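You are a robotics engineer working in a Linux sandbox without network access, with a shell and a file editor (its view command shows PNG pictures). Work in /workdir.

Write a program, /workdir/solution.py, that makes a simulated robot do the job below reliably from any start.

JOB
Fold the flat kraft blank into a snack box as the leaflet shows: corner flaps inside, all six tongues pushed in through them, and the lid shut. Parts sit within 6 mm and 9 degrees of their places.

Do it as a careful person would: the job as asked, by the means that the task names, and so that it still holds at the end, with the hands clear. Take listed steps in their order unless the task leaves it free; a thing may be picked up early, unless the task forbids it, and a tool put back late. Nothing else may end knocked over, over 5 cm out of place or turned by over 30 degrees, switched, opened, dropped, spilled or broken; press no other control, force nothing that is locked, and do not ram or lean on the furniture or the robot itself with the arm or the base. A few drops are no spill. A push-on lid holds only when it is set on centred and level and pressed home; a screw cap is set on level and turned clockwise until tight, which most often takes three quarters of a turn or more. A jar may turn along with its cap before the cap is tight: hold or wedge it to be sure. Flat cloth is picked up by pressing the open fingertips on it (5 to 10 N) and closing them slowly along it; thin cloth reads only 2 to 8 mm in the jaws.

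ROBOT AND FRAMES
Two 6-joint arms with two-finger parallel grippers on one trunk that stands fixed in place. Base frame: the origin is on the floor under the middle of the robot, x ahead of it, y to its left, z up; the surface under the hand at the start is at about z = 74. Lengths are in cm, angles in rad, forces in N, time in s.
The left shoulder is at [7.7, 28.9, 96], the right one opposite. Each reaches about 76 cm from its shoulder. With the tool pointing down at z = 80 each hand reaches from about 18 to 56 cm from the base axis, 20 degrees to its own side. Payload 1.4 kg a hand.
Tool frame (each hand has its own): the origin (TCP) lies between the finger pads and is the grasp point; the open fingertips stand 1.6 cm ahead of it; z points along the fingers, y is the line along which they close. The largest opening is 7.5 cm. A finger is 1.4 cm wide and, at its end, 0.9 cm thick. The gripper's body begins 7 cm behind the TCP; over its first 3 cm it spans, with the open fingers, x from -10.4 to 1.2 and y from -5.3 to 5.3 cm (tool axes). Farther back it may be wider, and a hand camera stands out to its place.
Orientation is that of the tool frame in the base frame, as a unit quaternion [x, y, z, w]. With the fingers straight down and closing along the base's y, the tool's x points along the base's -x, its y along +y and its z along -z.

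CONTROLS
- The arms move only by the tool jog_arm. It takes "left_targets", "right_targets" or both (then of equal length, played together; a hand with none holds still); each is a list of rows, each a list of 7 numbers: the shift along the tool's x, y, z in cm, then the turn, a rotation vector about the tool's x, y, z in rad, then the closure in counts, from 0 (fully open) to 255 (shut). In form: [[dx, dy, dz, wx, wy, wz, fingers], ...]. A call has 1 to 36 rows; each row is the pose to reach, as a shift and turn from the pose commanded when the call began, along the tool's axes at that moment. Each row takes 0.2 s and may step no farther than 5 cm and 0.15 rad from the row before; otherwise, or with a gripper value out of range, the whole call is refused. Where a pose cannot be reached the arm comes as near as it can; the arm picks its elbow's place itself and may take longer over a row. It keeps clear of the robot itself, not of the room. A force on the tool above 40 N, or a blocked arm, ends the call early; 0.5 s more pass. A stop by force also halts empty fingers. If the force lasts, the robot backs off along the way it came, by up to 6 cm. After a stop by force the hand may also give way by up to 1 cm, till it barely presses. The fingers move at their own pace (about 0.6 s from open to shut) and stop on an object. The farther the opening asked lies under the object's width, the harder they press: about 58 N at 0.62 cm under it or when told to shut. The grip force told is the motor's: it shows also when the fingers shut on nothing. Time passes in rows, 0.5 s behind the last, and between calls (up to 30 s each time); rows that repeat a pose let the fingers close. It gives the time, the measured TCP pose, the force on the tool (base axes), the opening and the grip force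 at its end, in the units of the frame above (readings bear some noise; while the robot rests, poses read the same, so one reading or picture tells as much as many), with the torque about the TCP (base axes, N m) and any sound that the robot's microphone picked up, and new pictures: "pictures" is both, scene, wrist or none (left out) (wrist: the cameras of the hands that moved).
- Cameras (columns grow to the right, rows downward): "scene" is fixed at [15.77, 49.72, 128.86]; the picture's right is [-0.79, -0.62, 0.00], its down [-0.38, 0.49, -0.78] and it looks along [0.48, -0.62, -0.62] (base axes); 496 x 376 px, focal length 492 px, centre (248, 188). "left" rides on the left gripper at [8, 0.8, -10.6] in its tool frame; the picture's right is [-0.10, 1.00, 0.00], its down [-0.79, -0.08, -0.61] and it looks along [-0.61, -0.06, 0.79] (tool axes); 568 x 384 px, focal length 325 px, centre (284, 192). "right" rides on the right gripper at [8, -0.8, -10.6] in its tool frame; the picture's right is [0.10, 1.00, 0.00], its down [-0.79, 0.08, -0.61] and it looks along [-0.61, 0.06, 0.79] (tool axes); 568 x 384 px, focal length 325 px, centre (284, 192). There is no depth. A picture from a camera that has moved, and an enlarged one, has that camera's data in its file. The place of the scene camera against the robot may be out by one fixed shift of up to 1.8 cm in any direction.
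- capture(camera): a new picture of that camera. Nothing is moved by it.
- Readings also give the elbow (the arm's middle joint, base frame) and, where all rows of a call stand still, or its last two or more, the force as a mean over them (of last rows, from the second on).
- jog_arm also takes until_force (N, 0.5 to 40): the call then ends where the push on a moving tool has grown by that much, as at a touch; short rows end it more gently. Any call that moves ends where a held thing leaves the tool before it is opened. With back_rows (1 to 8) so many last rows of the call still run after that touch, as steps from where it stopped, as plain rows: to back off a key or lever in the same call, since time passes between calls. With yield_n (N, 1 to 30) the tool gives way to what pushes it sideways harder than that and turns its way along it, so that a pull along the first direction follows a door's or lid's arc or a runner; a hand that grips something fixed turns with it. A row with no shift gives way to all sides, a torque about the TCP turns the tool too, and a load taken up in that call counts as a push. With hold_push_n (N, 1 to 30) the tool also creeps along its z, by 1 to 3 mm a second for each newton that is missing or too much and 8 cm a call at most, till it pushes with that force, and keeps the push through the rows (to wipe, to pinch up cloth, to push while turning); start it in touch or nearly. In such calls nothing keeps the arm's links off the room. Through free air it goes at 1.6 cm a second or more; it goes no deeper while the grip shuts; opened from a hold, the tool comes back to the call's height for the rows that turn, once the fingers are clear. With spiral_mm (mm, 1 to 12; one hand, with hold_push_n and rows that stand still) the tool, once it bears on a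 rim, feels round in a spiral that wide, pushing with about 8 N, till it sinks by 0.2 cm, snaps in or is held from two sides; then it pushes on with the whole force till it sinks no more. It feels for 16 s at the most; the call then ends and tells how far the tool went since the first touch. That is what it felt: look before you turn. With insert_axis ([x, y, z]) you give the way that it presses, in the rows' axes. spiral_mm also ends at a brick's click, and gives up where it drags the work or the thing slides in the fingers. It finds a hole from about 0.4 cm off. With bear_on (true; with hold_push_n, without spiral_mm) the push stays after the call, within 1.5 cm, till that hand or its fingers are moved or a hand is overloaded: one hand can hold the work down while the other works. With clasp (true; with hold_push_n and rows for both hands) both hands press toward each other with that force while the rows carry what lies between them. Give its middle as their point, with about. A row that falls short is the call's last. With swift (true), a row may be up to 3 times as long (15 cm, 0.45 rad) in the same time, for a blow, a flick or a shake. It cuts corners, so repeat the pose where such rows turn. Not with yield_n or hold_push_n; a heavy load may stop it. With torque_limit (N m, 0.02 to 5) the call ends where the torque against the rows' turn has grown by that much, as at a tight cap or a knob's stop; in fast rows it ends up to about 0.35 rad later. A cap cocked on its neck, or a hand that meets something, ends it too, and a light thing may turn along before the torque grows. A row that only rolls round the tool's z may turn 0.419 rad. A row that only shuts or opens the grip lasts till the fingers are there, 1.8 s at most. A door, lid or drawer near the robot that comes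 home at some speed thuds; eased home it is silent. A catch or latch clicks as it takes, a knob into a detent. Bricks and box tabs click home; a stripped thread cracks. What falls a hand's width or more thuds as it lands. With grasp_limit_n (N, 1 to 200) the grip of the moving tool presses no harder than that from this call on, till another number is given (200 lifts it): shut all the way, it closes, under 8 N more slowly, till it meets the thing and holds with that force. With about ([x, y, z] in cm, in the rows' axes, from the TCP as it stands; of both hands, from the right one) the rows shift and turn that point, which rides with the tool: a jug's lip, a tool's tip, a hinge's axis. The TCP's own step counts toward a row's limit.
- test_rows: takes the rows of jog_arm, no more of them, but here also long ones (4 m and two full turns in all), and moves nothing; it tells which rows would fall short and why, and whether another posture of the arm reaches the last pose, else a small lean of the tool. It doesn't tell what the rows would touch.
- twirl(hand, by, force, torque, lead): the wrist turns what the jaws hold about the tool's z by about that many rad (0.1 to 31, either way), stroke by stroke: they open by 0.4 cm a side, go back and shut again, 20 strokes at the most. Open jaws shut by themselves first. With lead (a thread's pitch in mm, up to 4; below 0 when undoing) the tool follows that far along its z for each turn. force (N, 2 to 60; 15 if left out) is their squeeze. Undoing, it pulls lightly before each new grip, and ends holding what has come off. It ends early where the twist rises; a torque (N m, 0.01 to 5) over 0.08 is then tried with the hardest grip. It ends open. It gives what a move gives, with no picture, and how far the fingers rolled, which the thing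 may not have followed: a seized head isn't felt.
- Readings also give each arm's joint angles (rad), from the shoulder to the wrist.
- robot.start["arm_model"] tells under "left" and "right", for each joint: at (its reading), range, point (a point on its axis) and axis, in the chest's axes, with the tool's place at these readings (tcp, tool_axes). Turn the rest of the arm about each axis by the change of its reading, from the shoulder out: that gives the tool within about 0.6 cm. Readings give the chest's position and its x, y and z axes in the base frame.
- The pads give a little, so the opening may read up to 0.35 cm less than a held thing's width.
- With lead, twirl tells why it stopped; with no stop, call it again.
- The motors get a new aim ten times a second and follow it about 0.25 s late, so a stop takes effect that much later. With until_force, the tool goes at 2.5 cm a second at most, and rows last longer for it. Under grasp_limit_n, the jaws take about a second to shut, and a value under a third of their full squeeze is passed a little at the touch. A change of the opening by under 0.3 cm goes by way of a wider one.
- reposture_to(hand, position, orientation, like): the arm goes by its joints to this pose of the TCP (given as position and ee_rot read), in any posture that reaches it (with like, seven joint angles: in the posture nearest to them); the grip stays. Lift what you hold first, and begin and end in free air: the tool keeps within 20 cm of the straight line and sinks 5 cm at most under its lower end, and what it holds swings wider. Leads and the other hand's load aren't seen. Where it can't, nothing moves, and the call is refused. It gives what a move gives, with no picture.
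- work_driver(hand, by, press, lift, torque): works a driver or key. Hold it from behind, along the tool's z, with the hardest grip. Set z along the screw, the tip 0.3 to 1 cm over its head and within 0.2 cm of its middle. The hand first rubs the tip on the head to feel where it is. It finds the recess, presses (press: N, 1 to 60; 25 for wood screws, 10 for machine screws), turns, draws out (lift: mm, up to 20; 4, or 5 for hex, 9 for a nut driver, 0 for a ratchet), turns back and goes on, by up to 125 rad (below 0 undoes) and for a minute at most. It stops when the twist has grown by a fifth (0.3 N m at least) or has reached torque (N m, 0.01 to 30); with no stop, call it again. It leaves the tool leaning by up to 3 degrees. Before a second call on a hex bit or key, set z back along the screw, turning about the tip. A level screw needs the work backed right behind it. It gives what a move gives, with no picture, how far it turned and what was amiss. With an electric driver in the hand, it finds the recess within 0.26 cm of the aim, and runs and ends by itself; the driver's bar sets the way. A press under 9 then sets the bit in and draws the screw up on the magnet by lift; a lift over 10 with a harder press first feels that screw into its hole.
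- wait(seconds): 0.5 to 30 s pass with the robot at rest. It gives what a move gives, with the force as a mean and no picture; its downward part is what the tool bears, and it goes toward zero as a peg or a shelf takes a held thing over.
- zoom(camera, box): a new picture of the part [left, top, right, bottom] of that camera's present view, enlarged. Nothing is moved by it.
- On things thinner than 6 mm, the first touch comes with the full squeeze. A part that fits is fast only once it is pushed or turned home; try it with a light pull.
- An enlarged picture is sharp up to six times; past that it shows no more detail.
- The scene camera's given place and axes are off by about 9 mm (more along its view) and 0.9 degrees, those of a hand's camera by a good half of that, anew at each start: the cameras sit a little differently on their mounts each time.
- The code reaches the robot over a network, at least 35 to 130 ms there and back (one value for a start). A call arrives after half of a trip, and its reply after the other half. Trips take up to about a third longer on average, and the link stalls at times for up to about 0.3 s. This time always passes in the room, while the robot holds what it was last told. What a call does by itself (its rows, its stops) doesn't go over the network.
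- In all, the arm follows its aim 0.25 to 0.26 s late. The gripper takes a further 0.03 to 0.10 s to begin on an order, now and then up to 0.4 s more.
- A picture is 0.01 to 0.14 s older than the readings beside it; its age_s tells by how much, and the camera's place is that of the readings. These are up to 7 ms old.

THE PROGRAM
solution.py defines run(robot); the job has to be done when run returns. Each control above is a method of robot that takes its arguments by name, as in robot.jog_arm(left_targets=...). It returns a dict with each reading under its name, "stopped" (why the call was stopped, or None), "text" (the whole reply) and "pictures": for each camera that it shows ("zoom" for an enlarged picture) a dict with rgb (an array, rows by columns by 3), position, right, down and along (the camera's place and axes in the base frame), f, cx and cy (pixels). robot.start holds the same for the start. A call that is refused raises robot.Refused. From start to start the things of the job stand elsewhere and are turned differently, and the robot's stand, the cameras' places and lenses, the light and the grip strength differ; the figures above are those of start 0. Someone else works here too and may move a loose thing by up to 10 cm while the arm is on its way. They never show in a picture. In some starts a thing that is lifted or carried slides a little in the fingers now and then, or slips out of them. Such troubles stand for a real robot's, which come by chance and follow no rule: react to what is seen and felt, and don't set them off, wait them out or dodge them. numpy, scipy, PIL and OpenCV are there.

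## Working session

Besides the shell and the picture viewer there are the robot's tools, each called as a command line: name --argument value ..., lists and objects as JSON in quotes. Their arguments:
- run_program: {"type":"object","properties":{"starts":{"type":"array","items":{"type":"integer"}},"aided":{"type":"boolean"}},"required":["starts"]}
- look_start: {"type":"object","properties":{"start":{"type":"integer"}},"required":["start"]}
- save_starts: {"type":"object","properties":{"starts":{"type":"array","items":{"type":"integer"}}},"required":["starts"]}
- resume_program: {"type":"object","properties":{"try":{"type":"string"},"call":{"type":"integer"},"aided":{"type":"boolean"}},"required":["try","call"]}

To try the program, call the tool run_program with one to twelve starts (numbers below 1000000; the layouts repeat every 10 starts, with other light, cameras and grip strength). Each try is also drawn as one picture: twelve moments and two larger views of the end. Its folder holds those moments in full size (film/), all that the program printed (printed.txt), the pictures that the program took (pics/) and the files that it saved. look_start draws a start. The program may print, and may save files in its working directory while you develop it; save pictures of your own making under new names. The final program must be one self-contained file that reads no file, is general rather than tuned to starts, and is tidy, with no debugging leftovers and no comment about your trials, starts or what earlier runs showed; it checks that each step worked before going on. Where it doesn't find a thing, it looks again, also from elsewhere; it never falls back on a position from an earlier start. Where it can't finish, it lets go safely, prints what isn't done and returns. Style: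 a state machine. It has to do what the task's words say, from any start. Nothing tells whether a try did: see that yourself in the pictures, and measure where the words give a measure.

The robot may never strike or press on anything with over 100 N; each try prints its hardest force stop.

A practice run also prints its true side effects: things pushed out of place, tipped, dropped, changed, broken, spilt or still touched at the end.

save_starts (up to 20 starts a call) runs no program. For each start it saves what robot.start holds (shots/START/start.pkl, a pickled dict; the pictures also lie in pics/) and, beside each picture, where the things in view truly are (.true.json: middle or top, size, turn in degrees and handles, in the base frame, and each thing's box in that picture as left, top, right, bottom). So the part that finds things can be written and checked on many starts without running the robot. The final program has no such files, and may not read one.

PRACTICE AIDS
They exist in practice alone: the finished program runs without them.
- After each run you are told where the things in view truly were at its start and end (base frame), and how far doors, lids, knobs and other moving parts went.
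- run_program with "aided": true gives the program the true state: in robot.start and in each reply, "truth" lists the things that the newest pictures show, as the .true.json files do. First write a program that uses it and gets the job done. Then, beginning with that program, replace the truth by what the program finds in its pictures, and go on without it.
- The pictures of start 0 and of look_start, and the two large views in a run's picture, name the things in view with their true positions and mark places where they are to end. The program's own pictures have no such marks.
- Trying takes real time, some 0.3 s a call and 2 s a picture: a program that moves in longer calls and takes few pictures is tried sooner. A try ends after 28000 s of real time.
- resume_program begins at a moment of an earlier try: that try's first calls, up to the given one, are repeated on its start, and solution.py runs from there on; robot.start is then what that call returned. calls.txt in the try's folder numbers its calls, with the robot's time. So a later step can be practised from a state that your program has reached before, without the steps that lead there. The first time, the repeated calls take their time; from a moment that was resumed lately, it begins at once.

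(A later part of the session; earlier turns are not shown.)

```bash
cd /workdir; cat src/e_*.py src/f_*.py
```

```text
from d_vision import *  # DEV

# ---------------------------------------------------------------- moving

SHUT, OPEN, WIDEST = 0.0, 7.5, 7.5
FRICTION = vec(2, 5.5, 3.5, 4.5, 3.5, 3.3) / 1000  # How far each joint trails its command, in rad.
STIFFNESS = vec(80, 80, 80, 10, 10, 10) * 100  # Of each joint, in N cm a rad.


class Trouble(Exception):
    """A step did not go as planned."""


class Hand:
    """One arm: its model, what it was last told and what it last read."""

    def __init__(self, name, reply):
        self.name, self.model = name, ArmModel(1 if name == "left" else -1)
        self.read(reply)
        self.resync()
        self.gap = OPEN

    def read(self, reply):
        self.reading = Pose(reply[self.name + "_position"],
                            Rotation.from_quat(reply[self.name + "_ee_rot"]).as_matrix())
        q = np.delete(vec(*reply[self.name + "_joint angles"]), 2)
        pose, points, axes = self.model.forward(q)
        tcp = pose.backed(TIP).p
        slopes = np.cross(axes, tcp - points).T
        self.q = q + slopes.T @ np.linalg.solve(slopes @ slopes.T + 100 * np.eye(3), self.reading.p - tcp)
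        self.opening, self.force = reply[self.name + "_opening"], vec(*reply[self.name + "_force"])

    def resync(self):
        self.sent, self.goal, self.trim = self.reading, self.q, np.zeros(6)
        self.push = self.pushing = np.zeros(3)

    @property
    def pose(self):
        return self.model.true_pose(self.q)

    @property
    def target(self):
        return self.model.true_pose(self.goal)

    def joints_for(self, pose):
        q = self.model.joints_for(pose)
        if q is None:
            raise Trouble(f"the {self.name} hand cannot reach {pose.p.round(1)}")
        return q

    def row(self, q, gap):
        """Take the next aim, led by what friction holds back. Gives the TCP's pose and the closure."""
        moving = np.clip(np.abs(q - self.goal) / FRICTION, 0, 1)
        self.trim = self.trim + moving * (np.sign(q - self.goal) * FRICTION - self.trim)
        self.goal, self.gap = q, gap
        self.pushing = self.pushing + np.clip(self.push - self.pushing, -1.5, 1.5)
        lead = self.trim + self.levers(q) @ self.pushing / STIFFNESS
        return self.model.forward(q + lead)[0].backed(TIP), 255 * (1 - gap / WIDEST)

    def levers(self, q):
        pose, points, axes = self.model.forward(q)
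        return np.cross(axes, pose.p - points)

    def felt(self):
        """The force with which the fingertips push, from how far the joints trail their command."""
        behind = self.model.inverse(self.sent.backed(-TIP).p, self.sent.R) - self.trim - self.q
        return np.linalg.lstsq(self.levers(self.q), STIFFNESS * behind, rcond=None)[0]

    def line(self, poses, step=1.0, gap=None):
        """Joint angles and openings along straight lines through the poses."""
        track, last = [], self.target
        for pose in poses:
            shift, angle = last.gap(pose)
            count = max(1, int(np.ceil(max(shift / step, angle / min(0.11, 0.1 * step)))))
            track += [self.joints_for(last.toward(pose, (k + 1) / count)) for k in range(count)]
            last = pose
        return [(q, self.gap if gap is None else gap) for q in track]

    def swing(self, joints, gap=None):
        """Joint angles and openings along straight lines in joint space. The opening changes half way."""
        whole, start = [], self.goal
        for end in joints:
            count = 1
            while True:
                track = [start + (end - start) * k / count for k in range(count + 1)]
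                poses = [self.model.forward(q)[0] for q in track]
                worst = max(max(shift / 3.2, angle / 0.125) for shift, angle in map(Pose.gap, poses, poses[1:]))
                if worst <= 1:
                    break
                count = max(count + 1, int(count * worst))
            whole, start = whole + track[1:] + [end], end
        return [(q, self.gap if gap is None or 2 * k + 1 < len(whole) else gap) for k, q in enumerate(whole)]


class Rig:
    """The robot with its two hands and three cameras."""

    def __init__(self, robot):
        self.robot = robot
        self.left, self.right = self.hands = Hand("left", robot.start), Hand("right", robot.start)
        for hand in self.hands:
            picture = robot.start["pictures"][hand.name]
            hand.model.mount = hand.reading.backed(-TIP).inv() @ stated_pose(picture)
            hand.lens = vec(picture["f"], picture["cx"], picture["cy"])

    def other(self, hand):
        return self.right if hand is self.left else self.left

    def call(self, control, **arguments):
        try:
            reply = getattr(self.robot, control)(**arguments)
        except self.robot.Refused as refusal:
            for hand in self.hands:
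                hand.resync()
            raise Trouble(f"a call was refused: {refusal}") from refusal
        if "left_position" in reply:
            for hand in self.hands:
                hand.read(reply)
        return reply

    def play(self, tracks, rest=0, **options):
        """Run the hands along their tracks together. A shorter track waits at its end."""
        count = max(map(len, tracks.values())) + rest
        for first in range(0, count, 36):
            targets = {}
            for hand, track in tracks.items():
                back, rows = hand.sent.inv(), []
                for k in range(first, min(first + 36, count)):
                    hand.sent, closure = hand.row(*track[min(k, len(track) - 1)])
                    shift = back @ hand.sent
                    rows.append([*map(float, shift.p), *map(float, rotvec(shift.R)), int(round(closure))])
                targets[hand.name + "_targets"] = rows
            reply = self.call("jog_arm", **targets, **options)
            if reply["stopped"] or "out of reach" in reply["text"]:
                for hand in tracks:
                    hand.resync()
                raise Trouble(f"a move ended early: {reply['stopped'] or reply['text']}")
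        return reply

    def move(self, hand, *poses, step=1.0, gap=None, rest=0):
        return self.play({hand: hand.line(poses, step, gap)}, rest)

    def grip(self, hand, gap, **options):
        return self.play({hand: [(hand.goal, gap)]}, 1, **options)

    def press(self, hand, force):
        """Let a hand that touches something push on it with this force from now on."""
        hand.push = np.array(force, float)
        self.play({hand: [(hand.goal, hand.gap)]}, int(np.abs(hand.push - hand.pushing).max() / 1.5))

    def settle(self, hand, within=0.08, tries=3):
        """Lead the command until the hand has come to its goal."""
        for _ in range(tries):
            if np.linalg.norm(hand.target.p - hand.pose.p) < within:
                break
            hand.trim = np.clip(hand.trim + 0.9 * (hand.goal - hand.q), -0.03, 0.03)
            self.play({hand: [(hand.goal, hand.gap)]})

    def picture(self, camera, box=None):
        if box is None:
            return self.call("capture", camera=camera)["pictures"][camera]
        return self.call("zoom", camera=camera, box=[int(edge) for edge in box])["pictures"]["zoom"]

    def view(self, hand, box=None):
        """What a hand's camera shows, once the arm has come to rest."""
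        for _ in range(4):
            before = hand.q
            self.call("wait", seconds=0.5)
            if np.abs(hand.q - before).max() < 0.002:
                break
        return View(self.picture(hand.name, box), hand.model.camera(hand.q))

    def scene(self):
        picture = self.picture("scene")
        return View(picture, stated_pose(picture))

    def close_up(self, hand, point, radius):
        """An enlarged view of what lies within a radius of a point."""
        seen = hand.model.camera(hand.q).inv() @ point
        half = radius * hand.lens[0] / seen[2] * vec(1.48, 1)
        middle = np.clip(hand.lens[0] * seen[:2] / seen[2] + hand.lens[1:], half, 2 * hand.lens[1:] - half)
        return self.view(hand, np.r_[middle - half, middle + half])
from e_motion import *  # DEV

# ---------------------------------------------------------------- calibration and the table


class Calibration:
    """Gathers what the hand cameras saw of the still blank, and fits the arm models and the blank's place to it."""

    def __init__(self, hands, card):
        self.hands, self.card, self.sights = hands, card, []

    def count(self, hand):
        return sum(self.hands[k] is hand for k, _, _, _ in self.sights)

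    def views(self):
        for _, _, seen, view in self.sights:
            view.pose = self.card.pose @ seen
        return [view for _, _, _, view in self.sights]

    def add_sight(self, hand, view):
        """Keep a view if it shows the blank and agrees with the others."""
        for reach in (100,) if self.count(hand) < 3 else (0, 60):
            trial = copy(view)
            if reach:
                trial.align(self.card, reach)
            fit = Fit(self.card, [trial], STILL, {}, (1, 1, 1, 3, 3, 3), (14, 10, 7, 5, 3, 3, 2, 2))
            hits, shown = fit.support()
            DEV.note("calib", hand.name, reach, hits, shown, fit.views[0].pose.p - view.pose.p)  # DEV
            if hits >= max(200, 0.75 * shown):
                view.fields = {}
                self.sights.append((self.hands.index(hand), hand.q, self.card.pose.inv() @ fit.views[0].pose, view))
                if self.solve() > 1.3:
                    DEV.note("outlier")  # DEV
                    self.sights.pop()
                    self.solve()
                return

    def solve(self):
        """Gives the misfit that is left, which is about 1 for good sights."""
        size = len(CAL_MEAN)
        for _ in range(3):
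            rows = [np.c_[np.diag(1 / np.tile(CAL_SPREAD, 2)), np.zeros((2 * size, 3))],
                    np.c_[np.zeros((3, 2 * size)), np.eye(3) / 100]]
            misses = [(CAL_MEAN - hand.model.cal) / CAL_SPREAD for hand in self.hands] + [np.zeros(3)]
            for k, q, seen, _ in self.sights:
                model, seen = self.hands[k].model, self.card.pose @ seen
                camera, slopes = model.camera(q), np.zeros((6, 2 * size + 3))
                slopes[:, k * size:(k + 1) * size] = model.camera_slopes(q)
                slopes[:, -3:] = -np.c_[np.eye(6)[:, :2], np.r_[np.cross(Z, seen.p - self.card.pose.p), Z]]
                weigh = np.block([[np.eye(3) / 0.07, -skew(18 * seen.R[:, 2]) / 0.07],
                                  [np.zeros((3, 3)), np.eye(3) / 0.0025]])
                rows.append(weigh @ slopes)
                misses.append(weigh @ np.r_[seen.p - camera.p, rotvec(seen.R @ camera.R.T)])
            change = np.linalg.lstsq(np.vstack(rows), np.concatenate(misses), rcond=None)[0]
            for k, hand in enumerate(self.hands):
                hand.model.cal += change[k * size:(k + 1) * size]
            pose = self.card.pose
            self.card = self.card.moved(Pose(pose.p + (*change[-3:-1], 0), rot(Z * change[-1]) @ pose.R))
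        return np.sqrt(np.sum(np.square(misses[3:])) / (6 * len(self.sights) + 1))


def leaning_board(foot, slope=0.0):
    """Points on a board that leans away from the robot. Its foot runs through (foot, 0) at a slope against y."""
    return np.array([(foot + slope * y + 0.4 * z, y, TABLE + z) for y in range(-30, 46, 2) for z in range(0, 27, 2)])


class Table:
    """The table round the blank, mapped by its colour: its near edge, its left end and what stands on it.

    What is of a deeper colour than the wood is a low thing; what is paler beyond the blank is the leaflet."""

    def __init__(self, card, views):
        xs, ys = np.arange(22, 82, 0.5), np.arange(-44, 44, 0.5)
        cells = np.stack(np.broadcast_arrays(xs[:, None], ys, TABLE), -1)
        hues, shown = [], []
        for view in views:
            pixels, seen = view.project(cells)
            hues.append(-np.diff(view.read(cv2.blur(view.tone, (3, 3)), pixels)))
            shown.append(view.inside(pixels, seen) & (view.read(view.dark.astype("f4"), pixels) < 0.5)
                         & ~card.hides(view.pose.p, cells.reshape(-1, 3) - 0.2 * Z, 0.6).reshape(cells.shape[:2]))
        hues, shown = np.array(hues), np.array(shown)
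        near = np.linalg.norm(cells - card.at("back", (0, 6)), axis=-1) < 22
        hues -= np.median(hues[shown & near & np.all(hues > (0.1, 0.14), -1)], 0)

        def mostly(kind):
            cells = ((kind & shown).sum(0) > 0.6 * shown.sum(0)).astype("u1")
            return cv2.morphologyEx(cells, cv2.MORPH_OPEN, np.ones((3, 3))) > 0

        wood, deep, pale = (mostly(kind) for kind in (np.all(np.abs(hues) < (0.09, 0.15), -1),
                                                      hues[..., 1] > 0.2, hues[..., 1] < -0.15))
        ahead = wood[:, np.abs(ys) < 24]
        self.edge = np.percentile(xs[ahead.argmax(0)[ahead.any(0)]], 20)
        patches = cv2.connectedComponents((wood | (near & ~shown.any(0))).astype("u1"))[1]
        top = patches == np.bincount(patches[near & wood]).argmax()
        rows = top[(xs > self.edge + 1) & (xs < self.edge + 28)]
        self.end = np.percentile(ys[::-1][rows[:, ::-1].argmax(1)], 85)
        beyond = (pale & (xs[:, None] > self.edge + 22))[:, np.abs(ys - self.end + 22) < 14]
        feet = np.c_[ys[np.abs(ys - self.end + 22) < 14], xs[beyond.argmax(0)]][beyond.any(0)]
        slope, self.foot = siegelslopes(feet[:, 1], feet[:, 0]) if len(feet) > 9 else (0, xs[-1])
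        self.low = cells[::2, ::2][(deep & (xs[:, None] > self.edge) & (ys < self.end - 30))[::2, ::2]]
        aside = [(x, y, TABLE + 4) for x in self.edge + np.arange(14, 40, 2) for y in self.end + np.arange(5, 22, 2)]
        self.things = np.vstack([self.low + 3.6 * Z, self.low[::3] + 1.5 * Z, leaning_board(self.foot, slope), aside])
        DEV.table(self, wood, deep, pale, slope)  # DEV
```

```bash
cd /workdir; cat src/g_*.py src/devhook.py
```

```text
from f_calib import *  # DEV

# ---------------------------------------------------------------- keeping clear

TIP_HALF, TIP_THICK, TIP_LENGTH = 0.7, 0.9, 1.3
# The steps of a finger behind its tip: least x, most x, thickness, and from where to where along z.
FINGER_STEPS = ((-3.3, 0.7, 1.05, -3.0, -TIP_LENGTH), (-4.8, 0.7, 1.7, -4.7, -3.0),
                (-7.8, 0.8, 2.4, -6.4, -4.7), (-10.4, 1.0, 2.8, -8.1, -6.4))
# The body, the motor, the camera's bar and the camera: least x, most x, half width, and from where to where along z.
BODY_BLOCKS = ((-10.4, 1.2, 5.3, -11.6, -8.1), (-7.5, -1.3, 3.1, -18.0, -11.6),
               (-1.3, 7.0, 1.5, -14.5, -11.5), (6.2, 10.8, 2.9, -15.8, -11.4))
GRID_LOW, GRID_STEP, GRID_SIZE = vec(-15, 0, -22), 0.2, (150, 55, 130)
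ARM_RADII = vec(3.4, 4, 4, 4.6, 4.3, 4.3, 4.3, 5.5, 4.5, 4.5, 4.5)
BENCH = vec(14.2, 90.5)  # The front and the top of what the arms stand on.


def wanted_room(z):
    """The clearance that a part of the hand should have, by its place along the fingers."""
    return 0.3 + 0.09 * np.abs(z)


class HandShape:
    """The hand at one opening, but for its fingertips: a table of distances, and points on its surface."""

    known = {}

    @classmethod
    def of(cls, gap):
        gap = round(2 * gap) / 2
        if gap not in cls.known:
            cls.known[gap] = cls(gap)
        return cls.known[gap]

    def __init__(self, gap):
        boxes = [((x0, gap / 2, z0), (x1, gap / 2 + t, z1)) for x0, x1, t, z0, z1 in FINGER_STEPS]
        boxes += [((x0, -half, z0), (x1, half, z1)) for x0, x1, half, z0, z1 in BODY_BLOCKS]
        axes = np.ix_(*(GRID_LOW[k] + GRID_STEP * (np.arange(GRID_SIZE[k], dtype="f4") + 0.5) for k in range(3)))
        distance, skin, corners = np.inf, [], []
        for low, high in boxes:
            x, y, z = (np.maximum(low[k] - axes[k], axes[k] - high[k]) for k in range(3))
            outside = np.sqrt(np.maximum(x, 0) ** 2 + np.maximum(y, 0) ** 2 + np.maximum(z, 0) ** 2)
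            distance = np.minimum(distance, outside + np.minimum(np.maximum(np.maximum(x, y), z), 0))
            grid = np.stack(np.meshgrid(*(np.linspace(a, b, int((b - a) / 1.6) + 2) for a, b in zip(low, high))), -1)
            ends = ((grid == low) | (grid == high)).sum(-1)
            skin.append(grid[ends > 0])
            corners.append(grid[ends == 3])
        self.lack = (wanted_room(axes[2]) - distance).astype("f4").ravel()
        skin.append([(0, gap / 2 + 0.3, 0)])
        self.skin, self.corners = (np.unique(np.vstack([np.vstack(v), np.vstack(v) * (1, -1, 1)]), axis=0)
                                   for v in (skin, corners))

    def shortfall(self, p, R, points):
        """For each hand pose, by how much the nearest of the points is too near."""
        local = (points[None] - p[:, None]).astype("f4") @ R.astype("f4")
        local[..., 1] = np.abs(local[..., 1])
        cells = np.clip((local - GRID_LOW.astype("f4")) / GRID_STEP, 0, np.array(GRID_SIZE, "f4") - 1).astype("i4")
        return self.lack[(cells[..., 0] * GRID_SIZE[1] + cells[..., 1]) * GRID_SIZE[2] + cells[..., 2]].max(1, initial=-9)


def arm_spheres(model, q, p, R):
    """The middles of spheres that cover the arm from its wrist to its shoulder."""
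    angles = q - JOINT_SQUARE
    swing, pitches = -model.side * angles[:, :1], np.cumsum(angles[:, 1:4], 1).T[..., None]
    out = np.cos(swing) * X + np.sin(swing) * Y
    ahead, up = np.cos(pitches) * out - np.sin(pitches) * Z, np.sin(pitches) * out + np.cos(pitches) * Z
    wrist, shoulder = p + R @ WRIST_IN_HAND, vec(6, 30 * model.side, 96) + 2 * out
    return np.stack([wrist, wrist + 8 * ahead[2] - 0.5 * up[2], wrist + 5 * ahead[2] + 4 * up[2]]
                    + [wrist + WRIST_DROP * up[2] - 6 * k * ahead[1] for k in range(4)]
                    + [shoulder + UPPER_ARM * k / 4 * up[0] for k in (4, 3, 2, 1)], 1)


def spread_card():
    """Points over all panels, each with the distance from the fingertips within which it counts."""
    rows = []
    for name in PANELS:
        x0, x1, y0, y1 = PARTS[name][3]
        nx, ny = 4 * int((x1 - x0) / 1.4 + 1), 4 * int((y1 - y0) / 1.4 + 1)
        for i in range(nx + 1):
            for j in range(ny + 1):
                level = (i % 2 + j % 2 == 0) + (i % 4 + j % 4 == 0) + (i in (0, nx) or j in (0, ny))
                rows.append((NAMES.index(name), x0 + (x1 - x0) * i / nx, y0 + (y1 - y0) * j / ny, 0,
                             (4.5, 9, 99, 99)[level]))
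    rows = np.array(rows)
    return rows[:, 0].astype(int), rows[:, 1:4], rows[:, 4]


SKIN_PART, SKIN_POINT, SKIN_RANGE = spread_card()


def card_skin(card, near, without=()):
    R = np.array([card.frames[name].R for name in NAMES])[SKIN_PART]
    points = np.einsum("nij,nj->ni", R, SKIN_POINT) + np.array([card.frames[name].p for name in NAMES])[SKIN_PART]
    wanted = ~np.isin(SKIN_PART, [NAMES.index(name) for name in without])
    return points[wanted & (np.linalg.norm(points - near, axis=1) < SKIN_RANGE)]


class Room:
    """What one hand has to keep clear of, besides the card: the table, standing things and the other arm."""

    def __init__(self, hand, things, other=None, places=()):
        """The other arm is taken to be at all of its places, each given by joint angles and opening."""
        self.model, self.things, self.spheres = hand.model, things, np.full((len(ARM_RADII), 3), 999.0)
        for q, gap in places:
            pose = other.model.true_pose(q)
            self.things = np.vstack([self.things, pose @ HandShape.of(gap).skin])
            self.spheres = np.vstack([self.spheres, arm_spheres(other.model, q[None], pose.p[None], pose.R[None])[0]])

    def joints(self, p, R):
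        back = self.model.foot().inv()
        return self.model.inverse(back @ p, back.R @ R) - self.model.cal[ZEROS]

    def shortfall(self, q, p, R, gap, points):
        """For each pose, by how much the hand or arm comes too near to anything, in cm."""
        shape, middle = HandShape.of(gap), p.mean(0)
        points = np.vstack([points, self.things])
        points = points[np.linalg.norm(points - middle, axis=1) < 32 + np.ptp(p, axis=0).max()]
        heights = p[:, 2:] + R[:, 2] @ shape.corners.T - TABLE
        arm = arm_spheres(self.model, q, p, R)
        body = np.concatenate([arm, (p[:, None] + (R @ [(-4.4, -7.5, -1.5, 8.5), (0,) * 4,
                                                        (-14, -9, -9, -13.5)]).transpose(0, 2, 1))], 1)
        radii = np.r_[ARM_RADII, 3.5, 5.5, 5.5, 3]
        between = np.linalg.norm(body[:, :, None] - self.spheres, axis=3) - radii[:, None]
        between -= np.resize(ARM_RADII, len(self.spheres))
        near = np.linalg.norm(arm[:, :5, None] - points[::5], axis=3).min(2, initial=99) - ARM_RADII[:5]
        bench = np.linalg.norm(np.maximum(body[..., ::2] - BENCH, 0), axis=2) - radii - 3 * (np.arange(len(radii)) == 0)
        return np.max([shape.shortfall(p, R, points), (wanted_room(shape.corners[:, 2]) - heights).max(1),
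                       3 * (2 - bench.min(1)), 10 * (-1.2 - q[:, 3]),
                       1.2 - between.min((1, 2)), 1.2 - near.min(1), (2 + TABLE + ARM_RADII - arm[..., 2]).max(1)], 0)


class Touch:
    """A station of a stroke: the card as it then is, and where the hand is to be.

    The hand's point `lead` lies at the point. With a normal, the fingertips stand on the plane through the point.
    `finger` picks one finger of an open hand. The tool's axes are those of the stroke, turned by `ride`.
    The parts in `without` are meant to be touched."""

    def __init__(self, card, point, normal=None, gap=SHUT, finger=0, lead=(0, 0, 0), ride=np.eye(3), without=()):
        self.card, self.point, self.normal, self.ride = card, point, normal, ride
        self.gap, self.finger, self.without = gap, finger, without
        self.lead = vec(*lead) + finger * (gap + TIP_THICK) / 2 * Y

    def place(self, axes):
        R = self.ride @ axes
        p = self.point - R @ self.lead
        if self.normal is not None:
            half = vec(TIP_HALF, TIP_THICK / 2 if self.finger else TIP_THICK + self.gap / 2, 0)
            p = p + (np.abs(self.normal @ R) @ half)[..., None] * self.normal
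        return p, R

    def pose(self, axes=np.eye(3)):
        return Pose(*self.place(axes))


def stroke_cost(room, touches, R=np.eye(3)[None], liking=lambda R: 0):
    """The cost of a stroke with each of the tool axes R, and its worst shortfall of clearance."""
    cost, worst = np.zeros(len(R)) + liking(R), np.full(len(R), -np.inf)
    places = [touch.place(R) for touch in touches]
    joints = [room.joints(*place) for place in places]
    spare = np.min([np.minimum(q - JOINT_LOW, JOINT_HIGH - q).min(1) for q in joints], 0)
    stretch = np.min([q[:, 2] for q in joints], 0)
    cost += np.where(spare > 0.07, 3 * np.maximum(0.25 - spare, 0) + np.maximum(0.7 - stretch, 0), np.inf)
    for k in np.argsort([min(k % 3, 1) for k in range(len(touches))], kind="stable"):
        live = np.flatnonzero(cost + 3 * np.maximum(worst, 0) < np.min(cost) + 8)
        worst[np.setdiff1d(np.arange(len(R)), live)] = np.inf
        if len(live):
            touch = touches[k]
            lack = room.shortfall(joints[k][live], places[k][0][live], places[k][1][live], touch.gap,
                                  card_skin(touch.card, places[k][0][live].mean(0), touch.without))
            worst[live] = np.maximum(worst[live], lack)
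    return cost + 3 * np.maximum(worst, 0) + 0.3 * np.maximum(worst, -1), worst


def find_way(room, start, end, gap, card):
    """Joint angles from which to which the arm swings to get from start to end without touching anything."""
    model, random = room.model, np.random.default_rng(0)

    def lack(joints):
        poses = [model.true_pose(q) for q in joints]
        p, R = np.array([pose.p for pose in poses]), np.array([pose.R for pose in poses])
        points = card_skin(card, p[p[:, 2].argmin()])
        tips = p[:, None] + R[:, None, :, 1] * vec(-0.5, 0.5)[:, None] * gap
        near = np.linalg.norm(tips[:, :, None] - points, axis=3).min((1, 2))
        return np.max([room.shortfall(np.array(joints), p, R, gap, points), 1.8 - near, TABLE + 1.5 - p[:, 2]], 0)

    def free(a, b):
        count = int(np.abs(nodes[a] - nodes[b]) @ LEVERS / 1.5) + 2
        joints = nodes[a] + np.linspace(0, 1, count)[:, None] * (nodes[b] - nodes[a])
        allowed = np.max([ends[k] - np.abs(joints - nodes[k]) @ LEVERS / 12 for k in (0, 1)], 0)
        return np.all(lack(joints) < np.maximum(allowed, 0) + 0.15)

    def offer(q):
        if q is not None and lack([q])[0] < np.maximum(ends - np.abs(q - nodes[:2]) @ LEVERS / 12, 0).max():
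            nodes.append(q)

    nodes, ends = [start, end], lack([start, end]) + 0.2
    for attempt in range(7):
        for _ in range(30):
            share = random.choice([0, 1, random.uniform()], p=(0.35, 0.35, 0.3))
            near = model.true_pose(start + share * (end - start))
            reach = random.uniform(2, 9 + 4 * attempt)
            pose = near.backed(reach * random.uniform()).shifted(reach * (random.uniform() * Z + random.normal(0, 0.2, 3)))
            q = model.joints_for(Pose(pose.p, rot(random.normal(0, 0.02 * reach, 3)) @ pose.R), 0.08)
            offer(q)
            if q is not None and attempt > 1:
                offer(q - np.eye(6)[0] * random.uniform(0.1, 0.6))
        lengths = np.abs(np.array(nodes)[:, None] - nodes) @ LEVERS + 3
        if attempt == 0:
            verdicts = {}
        for pair, verdict in verdicts.items():
            lengths[pair] *= verdict
        for _ in range(150):
            before = dijkstra(lengths, indices=0, return_predecessors=True)[1]
            if before[1] < 0:
                break
            way = [1]
            while way[0]:
                way.insert(0, before[way[0]])
            for a, b in zip(way, way[1:]):
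                if (a, b) not in verdicts:
                    verdicts[a, b] = verdicts[b, a] = free(a, b)
                if not verdicts[a, b]:
                    lengths[a, b] = lengths[b, a] = 0
                    break
            else:
                return [nodes[k] for k in way[1:]]
    return None


LEVERS = vec(40, 35, 30, 22, 18, 9)  # About how far the hand moves with each joint, in cm a rad.
"""Development-only printing and checking against the truth."""
import numpy as np, time, pickle
class D:
    aided=True; fake=False; rig=None; shots=[]; verbose=True; looks=True; off=None; t0=time.time()
    def say(s,tag,hand,R,cost,worst):
        if s.verbose or worst>0.3:
            import xp; print(f'   {tag} {hand.name[0].upper()} {xp.aer(hand.model.side,R)} {cost:.1f}/{worst:.1f}')
    def note(s,tag,*v): print('  ',tag,*[np.round(x,2) if not isinstance(x,str) else x for x in v])
    def true(s,n=None):
        r=s.rig.robot; t=r.fresh(r.n if n is None else n)
        if 'back' in t: t['floor']=t.pop('back')
        return t
    def truth(s,tag,*names,hand=None):
        if not s.looks or s.fake or not s.aided: return
        r=s.rig.robot; n=r.n+1; b=r.box
        for cam in ([hand.name,s.rig.other(hand).name,'scene'] if hand else ['scene','left','right']):
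            s.rig.picture(cam); t=s.true(n); b=r.box
            if all(k in t for k in names): break
        print('  ',tag,*[f'{k}={t.get(k,"?")}' for k in names],f"box={b[0]['centre']} {b[0]['yaw']} t{b[0]['tilt']}" if b and b[1]>=n else '',f'gap={hand.opening}' if hand else '')
    def shot(s,w,eye=(-45,-10,30)):
        if s.fake:
            import viz; s.shots.append(viz.render(w.card,[(h.pose,h.gap) for h in w.rig.hands],eye,at=w.card.corners('back').mean(0)+[3,0,5]))
    def fitted(s,w,fit):
        import devkit; from a_geom import rotvec
        r=w.rig.robot; t=s.true(r.n-4); c=fit.card; F=c.frames['floor']
        show=[f"{n}={a:.0f}"+(f"({t[n]:.0f})" if n in t and abs(t[n]-a)>1.5 else '' if n in t else '?') for n,a in c.angles.items() if abs(a-w.card.angles[n])>2 or abs(t.get(n,a)-a)>2.5]
        print(f'  SEEN {r.n} t={time.time()-s.t0:.0f}',fit.support(),np.round(c.pose.p[:2],1),'%.1f'%np.degrees(np.arctan2(F.R[1,0],F.R[0,0])),*show)
        devkit.save(f'seen_{r.n}.png',np.hstack([devkit.draw(v,c,1.2) for v in fit.views]))
        for v in fit.views: v.fields={}
        pickle.dump((w.card,[(v.rgb,v.f,v.centre,v.prior) for v in fit.views],t),open(f'seen_{r.n}.pkl','wb'))
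    def sighted(s,w,hand,fit,error,free):
        import devkit
        print('   sight',fit.support(),np.round(error@hand.pose.p-hand.pose.p,2),*[round(fit.card.angles[n],1) for n in free])
        devkit.save(f'sight_{w.rig.robot.n}.png',devkit.draw(fit.views[0],fit.card,1.5))
    def table(s,t,wood,deep,pale,slope):
        import cv2
        im=np.zeros(wood.shape+(3,),'u1'); im[wood]=(150,110,60); im[deep]=(255,220,0); im[pale]=(200,200,255)
        im=cv2.resize(im[::-1,::-1],None,fx=2.4,fy=2.4,interpolation=0); uv=lambda x,y:(int((43.75-y)*4.8),int((81.75-x)*4.8))
        cv2.line(im,uv(t.edge,44),uv(t.edge,-44),(255,0,0)); cv2.line(im,uv(20,t.end),uv(90,t.end),(255,0,0)); cv2.line(im,uv(t.foot+44*slope,44),uv(t.foot-44*slope,-44),(255,0,0))
        for p in t.low: cv2.circle(im,uv(*p[:2]),1,(0,120,0),-1)
        s.map=im; cv2.imwrite('map.png',im[...,::-1])
        print(f'  TABLE edge {t.edge} end {t.end} foot {t.foot:.1f} slope {slope:.2f} low {len(t.low)} ymax {t.low[:,1].max(initial=-99)}')
    resume=None; stop=None; patch=None; cpu0=0
    def begin(s,job):
        import devkit,sys,os
        robot=job.rig.robot
        sys.stdout=open('log.txt','w',buffering=1); s.t0=time.time()
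        if s.resume:
            job=pickle.load(open('/workdir/runs/%s/snap_%d.pkl'%s.resume,'rb')); job.rig.robot=devkit.Proxy(robot,s.resume[1])
            if s.patch: s.patch(job)
        else: job.rig.robot=devkit.Proxy(robot)
        s.rig=job.rig; s.aided='truth' in robot.start
        return job
    def state(s,w,state,part):
        n=getattr(w.rig.robot,'n',0)
        if not s.fake: pickle.dump(w,open(f'snap_{n}.pkl','wb'))
        print(f'STATE {n} {state.__name__} {part or ""} t={time.time()-s.t0:.0f} cpu={time.process_time():.0f}')
        if s.stop and s.stop(w,state.__name__,part): raise StopIteration
    def trouble(s,w,e):
        import traceback
        print('TROUBLE',getattr(w.rig.robot,'n',0),str(e)[:200].replace('\n',' '),'<',' '.join(f.name for f in traceback.extract_tb(e.__traceback__)[1:]))
        if s.fake: raise StopIteration
    def pretend(s,w):
        a=w.card.angles
        w.card=w.card.folded(**{k:v for k,v in dict(skirtL=87,skirtR=87,lidflapL=94,lidflapR=94,frontflapL=86,frontflapR=86,backflapL=86,backflapR=86).items() if a[k]>60})
        w.seen=w.card
    def gauged(s,w,tongue):
        print('   GAUGE',tongue,w.card.angles[tongue],s.true(w.rig.robot.n-12).get(tongue,'?'))
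    def end(s,w):
        if s.fake: return
        r=w.rig.robot; pickle.dump(w,open(f'snap_{r.n}.pkl','wb')); n=r.n
        print(f'END {n} t={time.time()-s.t0:.0f} cpu={time.process_time():.0f}')
        if not s.aided: return
        import i_job as J
        w.rig.picture('scene')
        if w.card.upright():
            for h in w.rig.hands:
                for hd,dip,roll in ((-90,55,0),(-20,55,0),(-60,78,0)):
                    if all(k in s.true(n) for k in J.NAMES[1:]): break
                    try:
                        w.go(h,J.Touch(w.card,w.card.corners('lid').mean(0)-3*J.Z,lead=h.model.camera_in_hand()@(0,-6,28)).pose(J.held(h,hd,dip,roll))); w.rig.picture(h.name)
                    except J.Trouble: pass
                w.park(h)
        t=s.true(n); old=s.true(0); want=lambda k:36 if 'lidtongue' in k else 65 if 'tongue' in k else 90
        bad=[k for k in J.NAMES[1:] if abs(old.get(k,0)-want(k))>9]
        print('FINAL','OK' if not bad else 'BAD '+','.join(bad),*[f"{k}={old.get(k,0):.0f}{'' if k in t else '?'}" for k in J.NAMES[1:]],r.box and (r.box[0]['centre'],r.box[0]['yaw'],r.box[0]['tilt']))
    def store(s,w,view,tag):
        if s.fake: return
        r=w.rig.robot
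        pickle.dump((w.card,[(view.rgb,view.f,view.centre,view.prior)],s.true(r.n-8)),open(f'{tag}_{r.n}.pkl','wb'))
DEV=D()
```

```bash
cd /workdir; sed -n 1,290p src/h_*.py
```

```text
from g_plan import *  # DEV

# ---------------------------------------------------------------- strokes

MIRROR = np.diag([1.0, -1, 1])
ONE_FINGER = 2.5  # The opening at which one finger works alone.


def held(hand, heading, dip, roll):
    """Tool axes from the left hand's heading, dip and roll in degrees; the right hand's are their mirror image."""
    R = turn(Z, heading) @ turn(Y, dip - 90) @ DOWN @ turn(Z, roll)
    return R if hand.model.side > 0 else MIRROR @ R @ MIRROR


def grid(hand, headings, dips, rolls):
    return np.array([held(hand, heading, dip, roll) for heading in headings for dip in dips for roll in rolls])


def from_the_side(hand):
    """Tool axes with which to push toward the other hand, and how much each is disliked."""
    return grid(hand, range(-90, -29, 15), (15, 25, 35), range(-120, 121, 30)), lambda R: hand.model.side * R[:, 1, 2]


def lower_finger(R):
    return -np.sign(R[2, 1])


def on_panel(name, along, inset):
    """A point of a panel: so far along its crease from the middle, and so far in from its outer edge."""
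    _, point, way, (x0, x1, y0, y1) = PARTS[name]
    length = (x1 - x0) * abs(way[0]) + (y1 - y0) * abs(way[1])
    return vec(*point) + (length - inset) * vec(*way) + along * np.abs(way[::-1])


def bearing(card, name, point, **options):
    """The station at which the fingertips bear on the outside of a panel."""
    return Touch(card, card.at(name, point, -0.05), -card.frames[name].R[:, 2], without=(name,), **options)


def carry(card, name, point, **options):
    """The station at which the jaws lie on both sides of a panel. The stroke's axes are then the panel's own."""
    return Touch(card, card.at(name, point), ride=card.frames[name].R, without=(name,), **options)


def glide(start, goal, count, lead=1.8):
    """Poses of the card from start to goal, with the shift ahead of the turn."""
    return [Pose(start.toward(goal, min(1, lead * t)).p, start.toward(goal, t).R) for t in np.linspace(0, 1, count)]


def pinch_axes(name, slants):
    """Axes, in a panel's frame, of jaws that take its outer edge, at these slants in degrees."""
    way = vec(*PARTS[name][2], 0)
    return np.array([turn(Z, slant) @ aim(-way, y=side * Z) for slant in slants for side in (1, -1)])


def slip_under(card, name, along, finger, depth=0.6):
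    """Stations at which one finger comes down beside a panel's outer edge and slides under it."""
    def station(inset, height, **options):
        x, y, _ = card.at(name, on_panel(name, along, inset))
        return Touch(card, vec(x, y, TABLE + height), Z, ONE_FINGER, finger, **options)
    edge = card.at(name, on_panel(name, along, 0))[2] - TABLE
    low = max(0.08, edge - 1.3)
    return [station(-1.3, edge + 1.5), station(-1.3, low), station(depth, low, without=(name,))]


class Lift:
    """A stroke in which the side of the shut fingers bears on a panel's edge, lifts it and lays the panel over.

    The cards are the states that it goes through. The hand dips along the crease, and leans outward by so many
    degrees at the panel's slopes of 25, 90, 150 and 180. From the slope `upright` on, the fingertips bear on its face."""

    def __init__(self, hand, cards, name, along, dip, leans, upright=45, inset=0.8):
        first, side, edge = cards[0], hand.model.side, on_panel(name, along, 0)
        self.out = first.pose.R @ (*PARTS[name][2], 0)
        crease = np.cross(Z, self.out)
        ahead = crease * np.sign(crease @ (1, -side, 0))
        heading = np.c_[ahead, np.cross(Z, ahead), Z]

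        def slope(card):
            way = card.frames[name].R @ (*PARTS[name][2], 0)
            return np.degrees(np.arctan2(way[2], way @ self.out)) if way[2] > -0.1 or way @ self.out > 0 else 180

        def axes(card):
            return turn(crease, np.interp(slope(card), (25, 90, 150, 180), leans)) @ heading @ held(hand, 0, dip, 0)

        def on_edge(card, away=0.0, up=0.0):
            corner = (TIP_HALF, -np.sign(axes(card)[:, 1] @ self.out) * TIP_THICK / 2, 0)
            return Touch(card, card.at(name, edge) + away * self.out + (up - below) * Z, lead=corner,
                         ride=axes(card), without=(name,))

        def on_face(card):
            point = on_panel(name, along, np.interp(slope(card), (90, 120), (0.8, inset)))
            return bearing(card, name, point, ride=axes(card))

        below = np.clip(first.at(name, edge)[2] - TABLE - 0.03, 0, 0.8)
        self.on_table = below < 0.8
        self.above, self.beside, self.begun = on_edge(first, 1.0, 2.5), on_edge(first, 1.0), on_edge(first, 0, 0.7)
        self.met = on_edge(first)
        self.rise = [on_edge(card) for card in cards if 16 < slope(card) <= upright - 20]
        self.over = [on_face(card) for card in cards if slope(card) > upright]
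        self.stations = [self.beside, on_edge(first, -1.5), self.over[0]] + self.rise[::-3] + self.over[::-3]


def tongue_jaws(hand, card, tongue, bend, slant):
    """For jaws at `bend` degrees to a tongue's panel: their frame at its root (x along the fingers' way,
    z toward the finger that lies on the panel's edge), their axes, and how high that edge is in the frame."""
    panel, root, way, _ = PARTS[tongue]
    way = vec(*way, 0)
    frame = card.folded(**{tongue: bend}).frames[tongue] @ Pose((*root, 0), np.c_[way, np.cross(Z, way), Z])
    strip = np.abs(on_panel(panel, 0, 0)[0] - root[0])
    return frame, aim(X, y=-hand.model.side * Z) @ turn(Y, -slant), strip * np.sin(np.radians(bend))


def finger_corner(axes, slant, depth):
    """Where, in the frame of a tongue, a slanting finger's corner lies when it is so deep in and in the middle."""
    short, long = depth * np.tan(np.radians(slant)), depth / np.tan(np.radians(slant))
    return depth * X + (min(long, 2 * TIP_HALF / np.cos(np.radians(slant)) - short) - short) / 2 * np.cross(axes[:, 1], X)


def tongue_clamp(hand, card, tongue, bend, slant=25, depth=0.7, gap=None, back=0.0):
    """The station at which the jaws hold the strip between a tongue's root and the panel's edge."""
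    frame, axes, edge = tongue_jaws(hand, card, tongue, bend, slant)
    return Touch(card, frame @ (finger_corner(axes, slant, depth) + edge / 2 * Z), gap=gap or edge + 0.1,
                 lead=(TIP_HALF, 0, back), ride=frame.R @ axes, without=(PARTS[tongue][0],))


def tongue_poke(hand, card, tongue, angle, bend=69, slant=25, depth=0.5, back=0.0):
    """The station at which the lower finger of the open hand, at `bend` to the panel, holds a tongue at an angle."""
    frame, axes, _ = tongue_jaws(hand, card, tongue, bend, slant)
    point = tongue_jaws(hand, card, tongue, angle, slant)[0] @ finger_corner(axes, slant, depth)
    return Touch(card, point, gap=OPEN, lead=(TIP_HALF, hand.model.side * OPEN / 2, back), ride=frame.R @ axes,
                 without=(PARTS[tongue][0],))


def tongue_rule(hand, card, tongue, bend, reach, slant=25, gap=3.0):
    """The station at which one finger lies on the panel's edge like a rule and reaches so far over the tongue."""
    frame, axes, edge = tongue_jaws(hand, card, tongue, bend, slant)
    return Touch(card, frame @ (reach, 0, edge - 0.15 - gap / 2), gap=gap, lead=(0, 0, -0.5), ride=frame.R @ axes,
                 without=(PARTS[tongue][0],))


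# ---------------------------------------------------------------- the hands at the card

class Work:
    """What the hands do at the card. With the lid toward the robot, the left hand has the card's right side."""

    def __init__(self, rig, card, things):
        """The card is as it is believed to be, and `seen` as it last was seen."""
        self.rig, self.card, self.seen, self.things = rig, card, card, things

    def hand_at(self, name):
        return self.rig.left if name[-1] == "R" else self.rig.right

    def room(self, hand, beside=None):
        """What the hand has to keep clear of, with the other hand where it is, or at some stations."""
        other = self.rig.other(hand)
        places = [(other.goal, other.gap)] if beside is None else [(other.joints_for(p), gap) for p, gap in beside]
        return Room(hand, self.things, other, places)

    def alone(self, hand):
        return [(self.parked(self.rig.other(hand)), SHUT)]

    def choose(self, hand, touches, choices, liking=lambda R: 0, beside=None, free=False):
        """The best of some tool axes for a stroke. Where they are free and room is short, others near them are tried."""
        room, random = self.room(hand, beside), np.random.default_rng(0)
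        cost, worst = stroke_cost(room, touches, choices, liking)
        for spread in (0.1, 0.05) if free and worst[np.argmin(cost)] > 0 else ():
            choices = np.array([rot(random.normal(0, spread * (k > 0), 3)) @ R
                                for R in choices[np.argsort(cost)[:4]] for k in range(20)])
            cost, worst = stroke_cost(room, touches, choices, liking)
        best = np.argmin(cost)
        DEV.say("choose", hand, touches[0].ride @ choices[best], cost[best], worst[best])  # DEV
        if not np.isfinite(cost[best]):
            raise Trouble(f"the {hand.name} hand has no way to reach the card")
        return choices[best]

    def pick(self, hand, strokes, beside=None):
        """The best of some strokes, each given with its stations and a cost of its own."""
        room = self.room(hand, beside)
        costs = [stroke_cost(room, stations)[0][0] + cost for _, stations, cost in strokes]
        if not np.isfinite(min(costs)):
            raise Trouble(f"the {hand.name} hand has no way to reach the card")
        DEV.say("pick", hand, strokes[np.argmin(costs)][1][0].ride, min(costs), stroke_cost(room, strokes[np.argmin(costs)][1])[1][0])  # DEV
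        return strokes[np.argmin(costs)][0]

    def go(self, hand, pose, gap=SHUT):
        end = hand.joints_for(pose)
        if np.abs(end - hand.goal).max() > 1e-3 or gap != hand.gap:
            way = find_way(self.room(hand), hand.goal, end, max(gap, hand.gap), self.card)
            if way is None:
                raise Trouble(f"the {hand.name} hand finds no free way")
            self.rig.play({hand: hand.swing(way, gap)})

    def follow(self, hand, touches, axes=np.eye(3), step=1.0, rest=0):
        """Run through the stations, and take the card to be as at the last."""
        self.rig.move(hand, *[touch.pose(axes) for touch in touches], step=step, rest=rest)
        self.card = touches[-1].card

    def parked(self, hand):
        return Pose((33, 24 * hand.model.side, 90), held(hand, -20, 75, 0))

    def overlook(self, hand):
        return Pose((41, 10 * hand.model.side, 95), held(hand, -60, 80, 0))

    def stand_aside(self, hand):
        self.go(hand, Pose((28, 36 * hand.model.side, 97), DOWN))

    def park(self, hand):
        self.go(hand, self.parked(hand))

    def withdraw(self, hand, distance=3.0):
        """Draw a hand back along its fingers, or, where the arm does not allow that, as nearly so as it can."""
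        hand.push, back = np.zeros(3), -hand.target.R[:, 2]
        ways = [unit(back + share * aside) for share in (0, 0.4, 0.8, 1.6) for aside in (Z, X, -X)]
        ends = [hand.target.shifted(distance * way) for way in ways]
        self.rig.move(hand, next((end for end in ends if hand.model.joints_for(end) is not None), ends[0]), step=0.7)

    def pin(self, hand, cards, name, point, beside, force=12, choices=None, leaving=()):
        """Press on a panel that lies on the table, so that it stays there while the other hand works beside."""
        touches = [Touch(card, card.at(name, point, 0.03), Z) for card in cards]
        if choices is None:
            choices = grid(hand, range(-90, 1, 15), (35, 45, 55, 65, 75), range(-120, 121, 30))
        axes = self.choose(hand, touches + list(leaving), choices, beside=beside, free=True)
        self.park(self.rig.other(hand))
        self.go(hand, touches[0].pose(axes).shifted(3 * Z))
        self.follow(hand, touches[:1], axes, step=0.7)
        self.rig.press(hand, -force * Z)
        return axes

    def unpin(self, hand):
        self.rig.press(hand, 0 * Z)
        self.rig.move(hand, hand.target.backed(1.5).shifted(2 * Z))

    def look_at(self, hand, point):
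        nominal = held(hand, -65, 78, 0)
        touch = Touch(self.card, point, lead=hand.model.camera_in_hand() @ (0, -6, 28))
        axes = self.choose(hand, [touch], grid(hand, range(-95, -15, 15), (62, 70, 78, 86), (-15, 0, 15)),
                           lambda R: 2 * (3 - (R * nominal).sum((1, 2))))
        self.go(hand, touch.pose(axes))

    def look_from(self, hand, eye, point):
        camera = hand.model.camera_in_hand()
        touch, way = Touch(self.card, eye, lead=camera.p), unit(point - eye)
        axes = self.choose(hand, [touch], grid(hand, range(-90, 91, 15), range(66, 99, 8), range(-60, 61, 20)),
                           lambda R: 6 * np.linalg.norm(way @ R @ camera.R - unit((0, -0.3, 1)), axis=1))
        self.go(hand, touch.pose(axes))

    def vantages(self, hand, count):
        """Poses over the blank whose views tell most about the arm's model, the first from high above."""
        model, random, room = hand.model, np.random.default_rng(1), self.room(hand)
        eye, middle, found = model.camera_in_hand(), self.card.at("back", (0, 6)), []
        for _ in range(1500):
            R = held(hand, *random.uniform((-90, 30, -120), (20, 90, 120)))
            lead = eye @ (random.uniform(20, 30) * vec(0, -0.25, 1))
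            pose = Pose(middle + random.uniform(-4, 4, 3) * (1, 1, 0) - R @ lead, R)
            q = model.joints_for(pose, 0.2) if (R @ eye.R)[2, 2] < -0.5 and pose.p[2] > TABLE + 6 else None
            if q is not None and q[2] > 0.6 and room.shortfall(q[None], pose.p[None], R[None], SHUT, np.zeros((0, 3)))[0] < -3.5:
                found.append((pose, q, model.camera_slopes(q) * CAL_SPREAD * np.repeat((10, 300), 3)[:, None]))
        known, chosen = np.eye(len(CAL_MEAN)), []
        while found and len(chosen) < count:
            gains = [np.linalg.slogdet(known + slopes.T @ slopes)[1] for _, _, slopes in found]
            chosen.append(found.pop(np.argmax(gains)))
            known += chosen[-1][2].T @ chosen[-1][2]
        poses, q = [self.overlook(hand)], hand.goal
        while chosen:
            pose, q, _ = chosen.pop(np.argmin([np.abs(item[1] - q) @ LEVERS for item in chosen]))
            poses.append(pose)
        return poses

    def survey(self, focus, doubtful=()):
        """Look at the card with both hands, about a panel's middle, and fit its state."""
        views = []
        for hand in self.rig.hands:
            self.park(hand)
        for hand in self.rig.hands:
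            self.look_at(hand, self.card.corners(focus).mean(0) + 2 * hand.model.side * Y)
            views.append(self.rig.view(hand))
        if DEV.fake: return DEV.pretend(self)  # DEV
        fit = recognise(self.card, views, doubtful)
        if fit.share() < 0.85:
            fit = max(fit, recognise(self.seen, views, doubtful), key=Fit.merit)
        DEV.fitted(self, fit)  # DEV
        if fit.share() < 0.75:
            raise Trouble("the card is not to be seen")
        self.card = self.seen = fit.card

    def sight(self, hand, free=()):
        """The card as this hand sees it from where it is, which takes out what its arm's model misses there."""
        view = self.rig.view(hand)
        if DEV.fake: return self.card  # DEV
```

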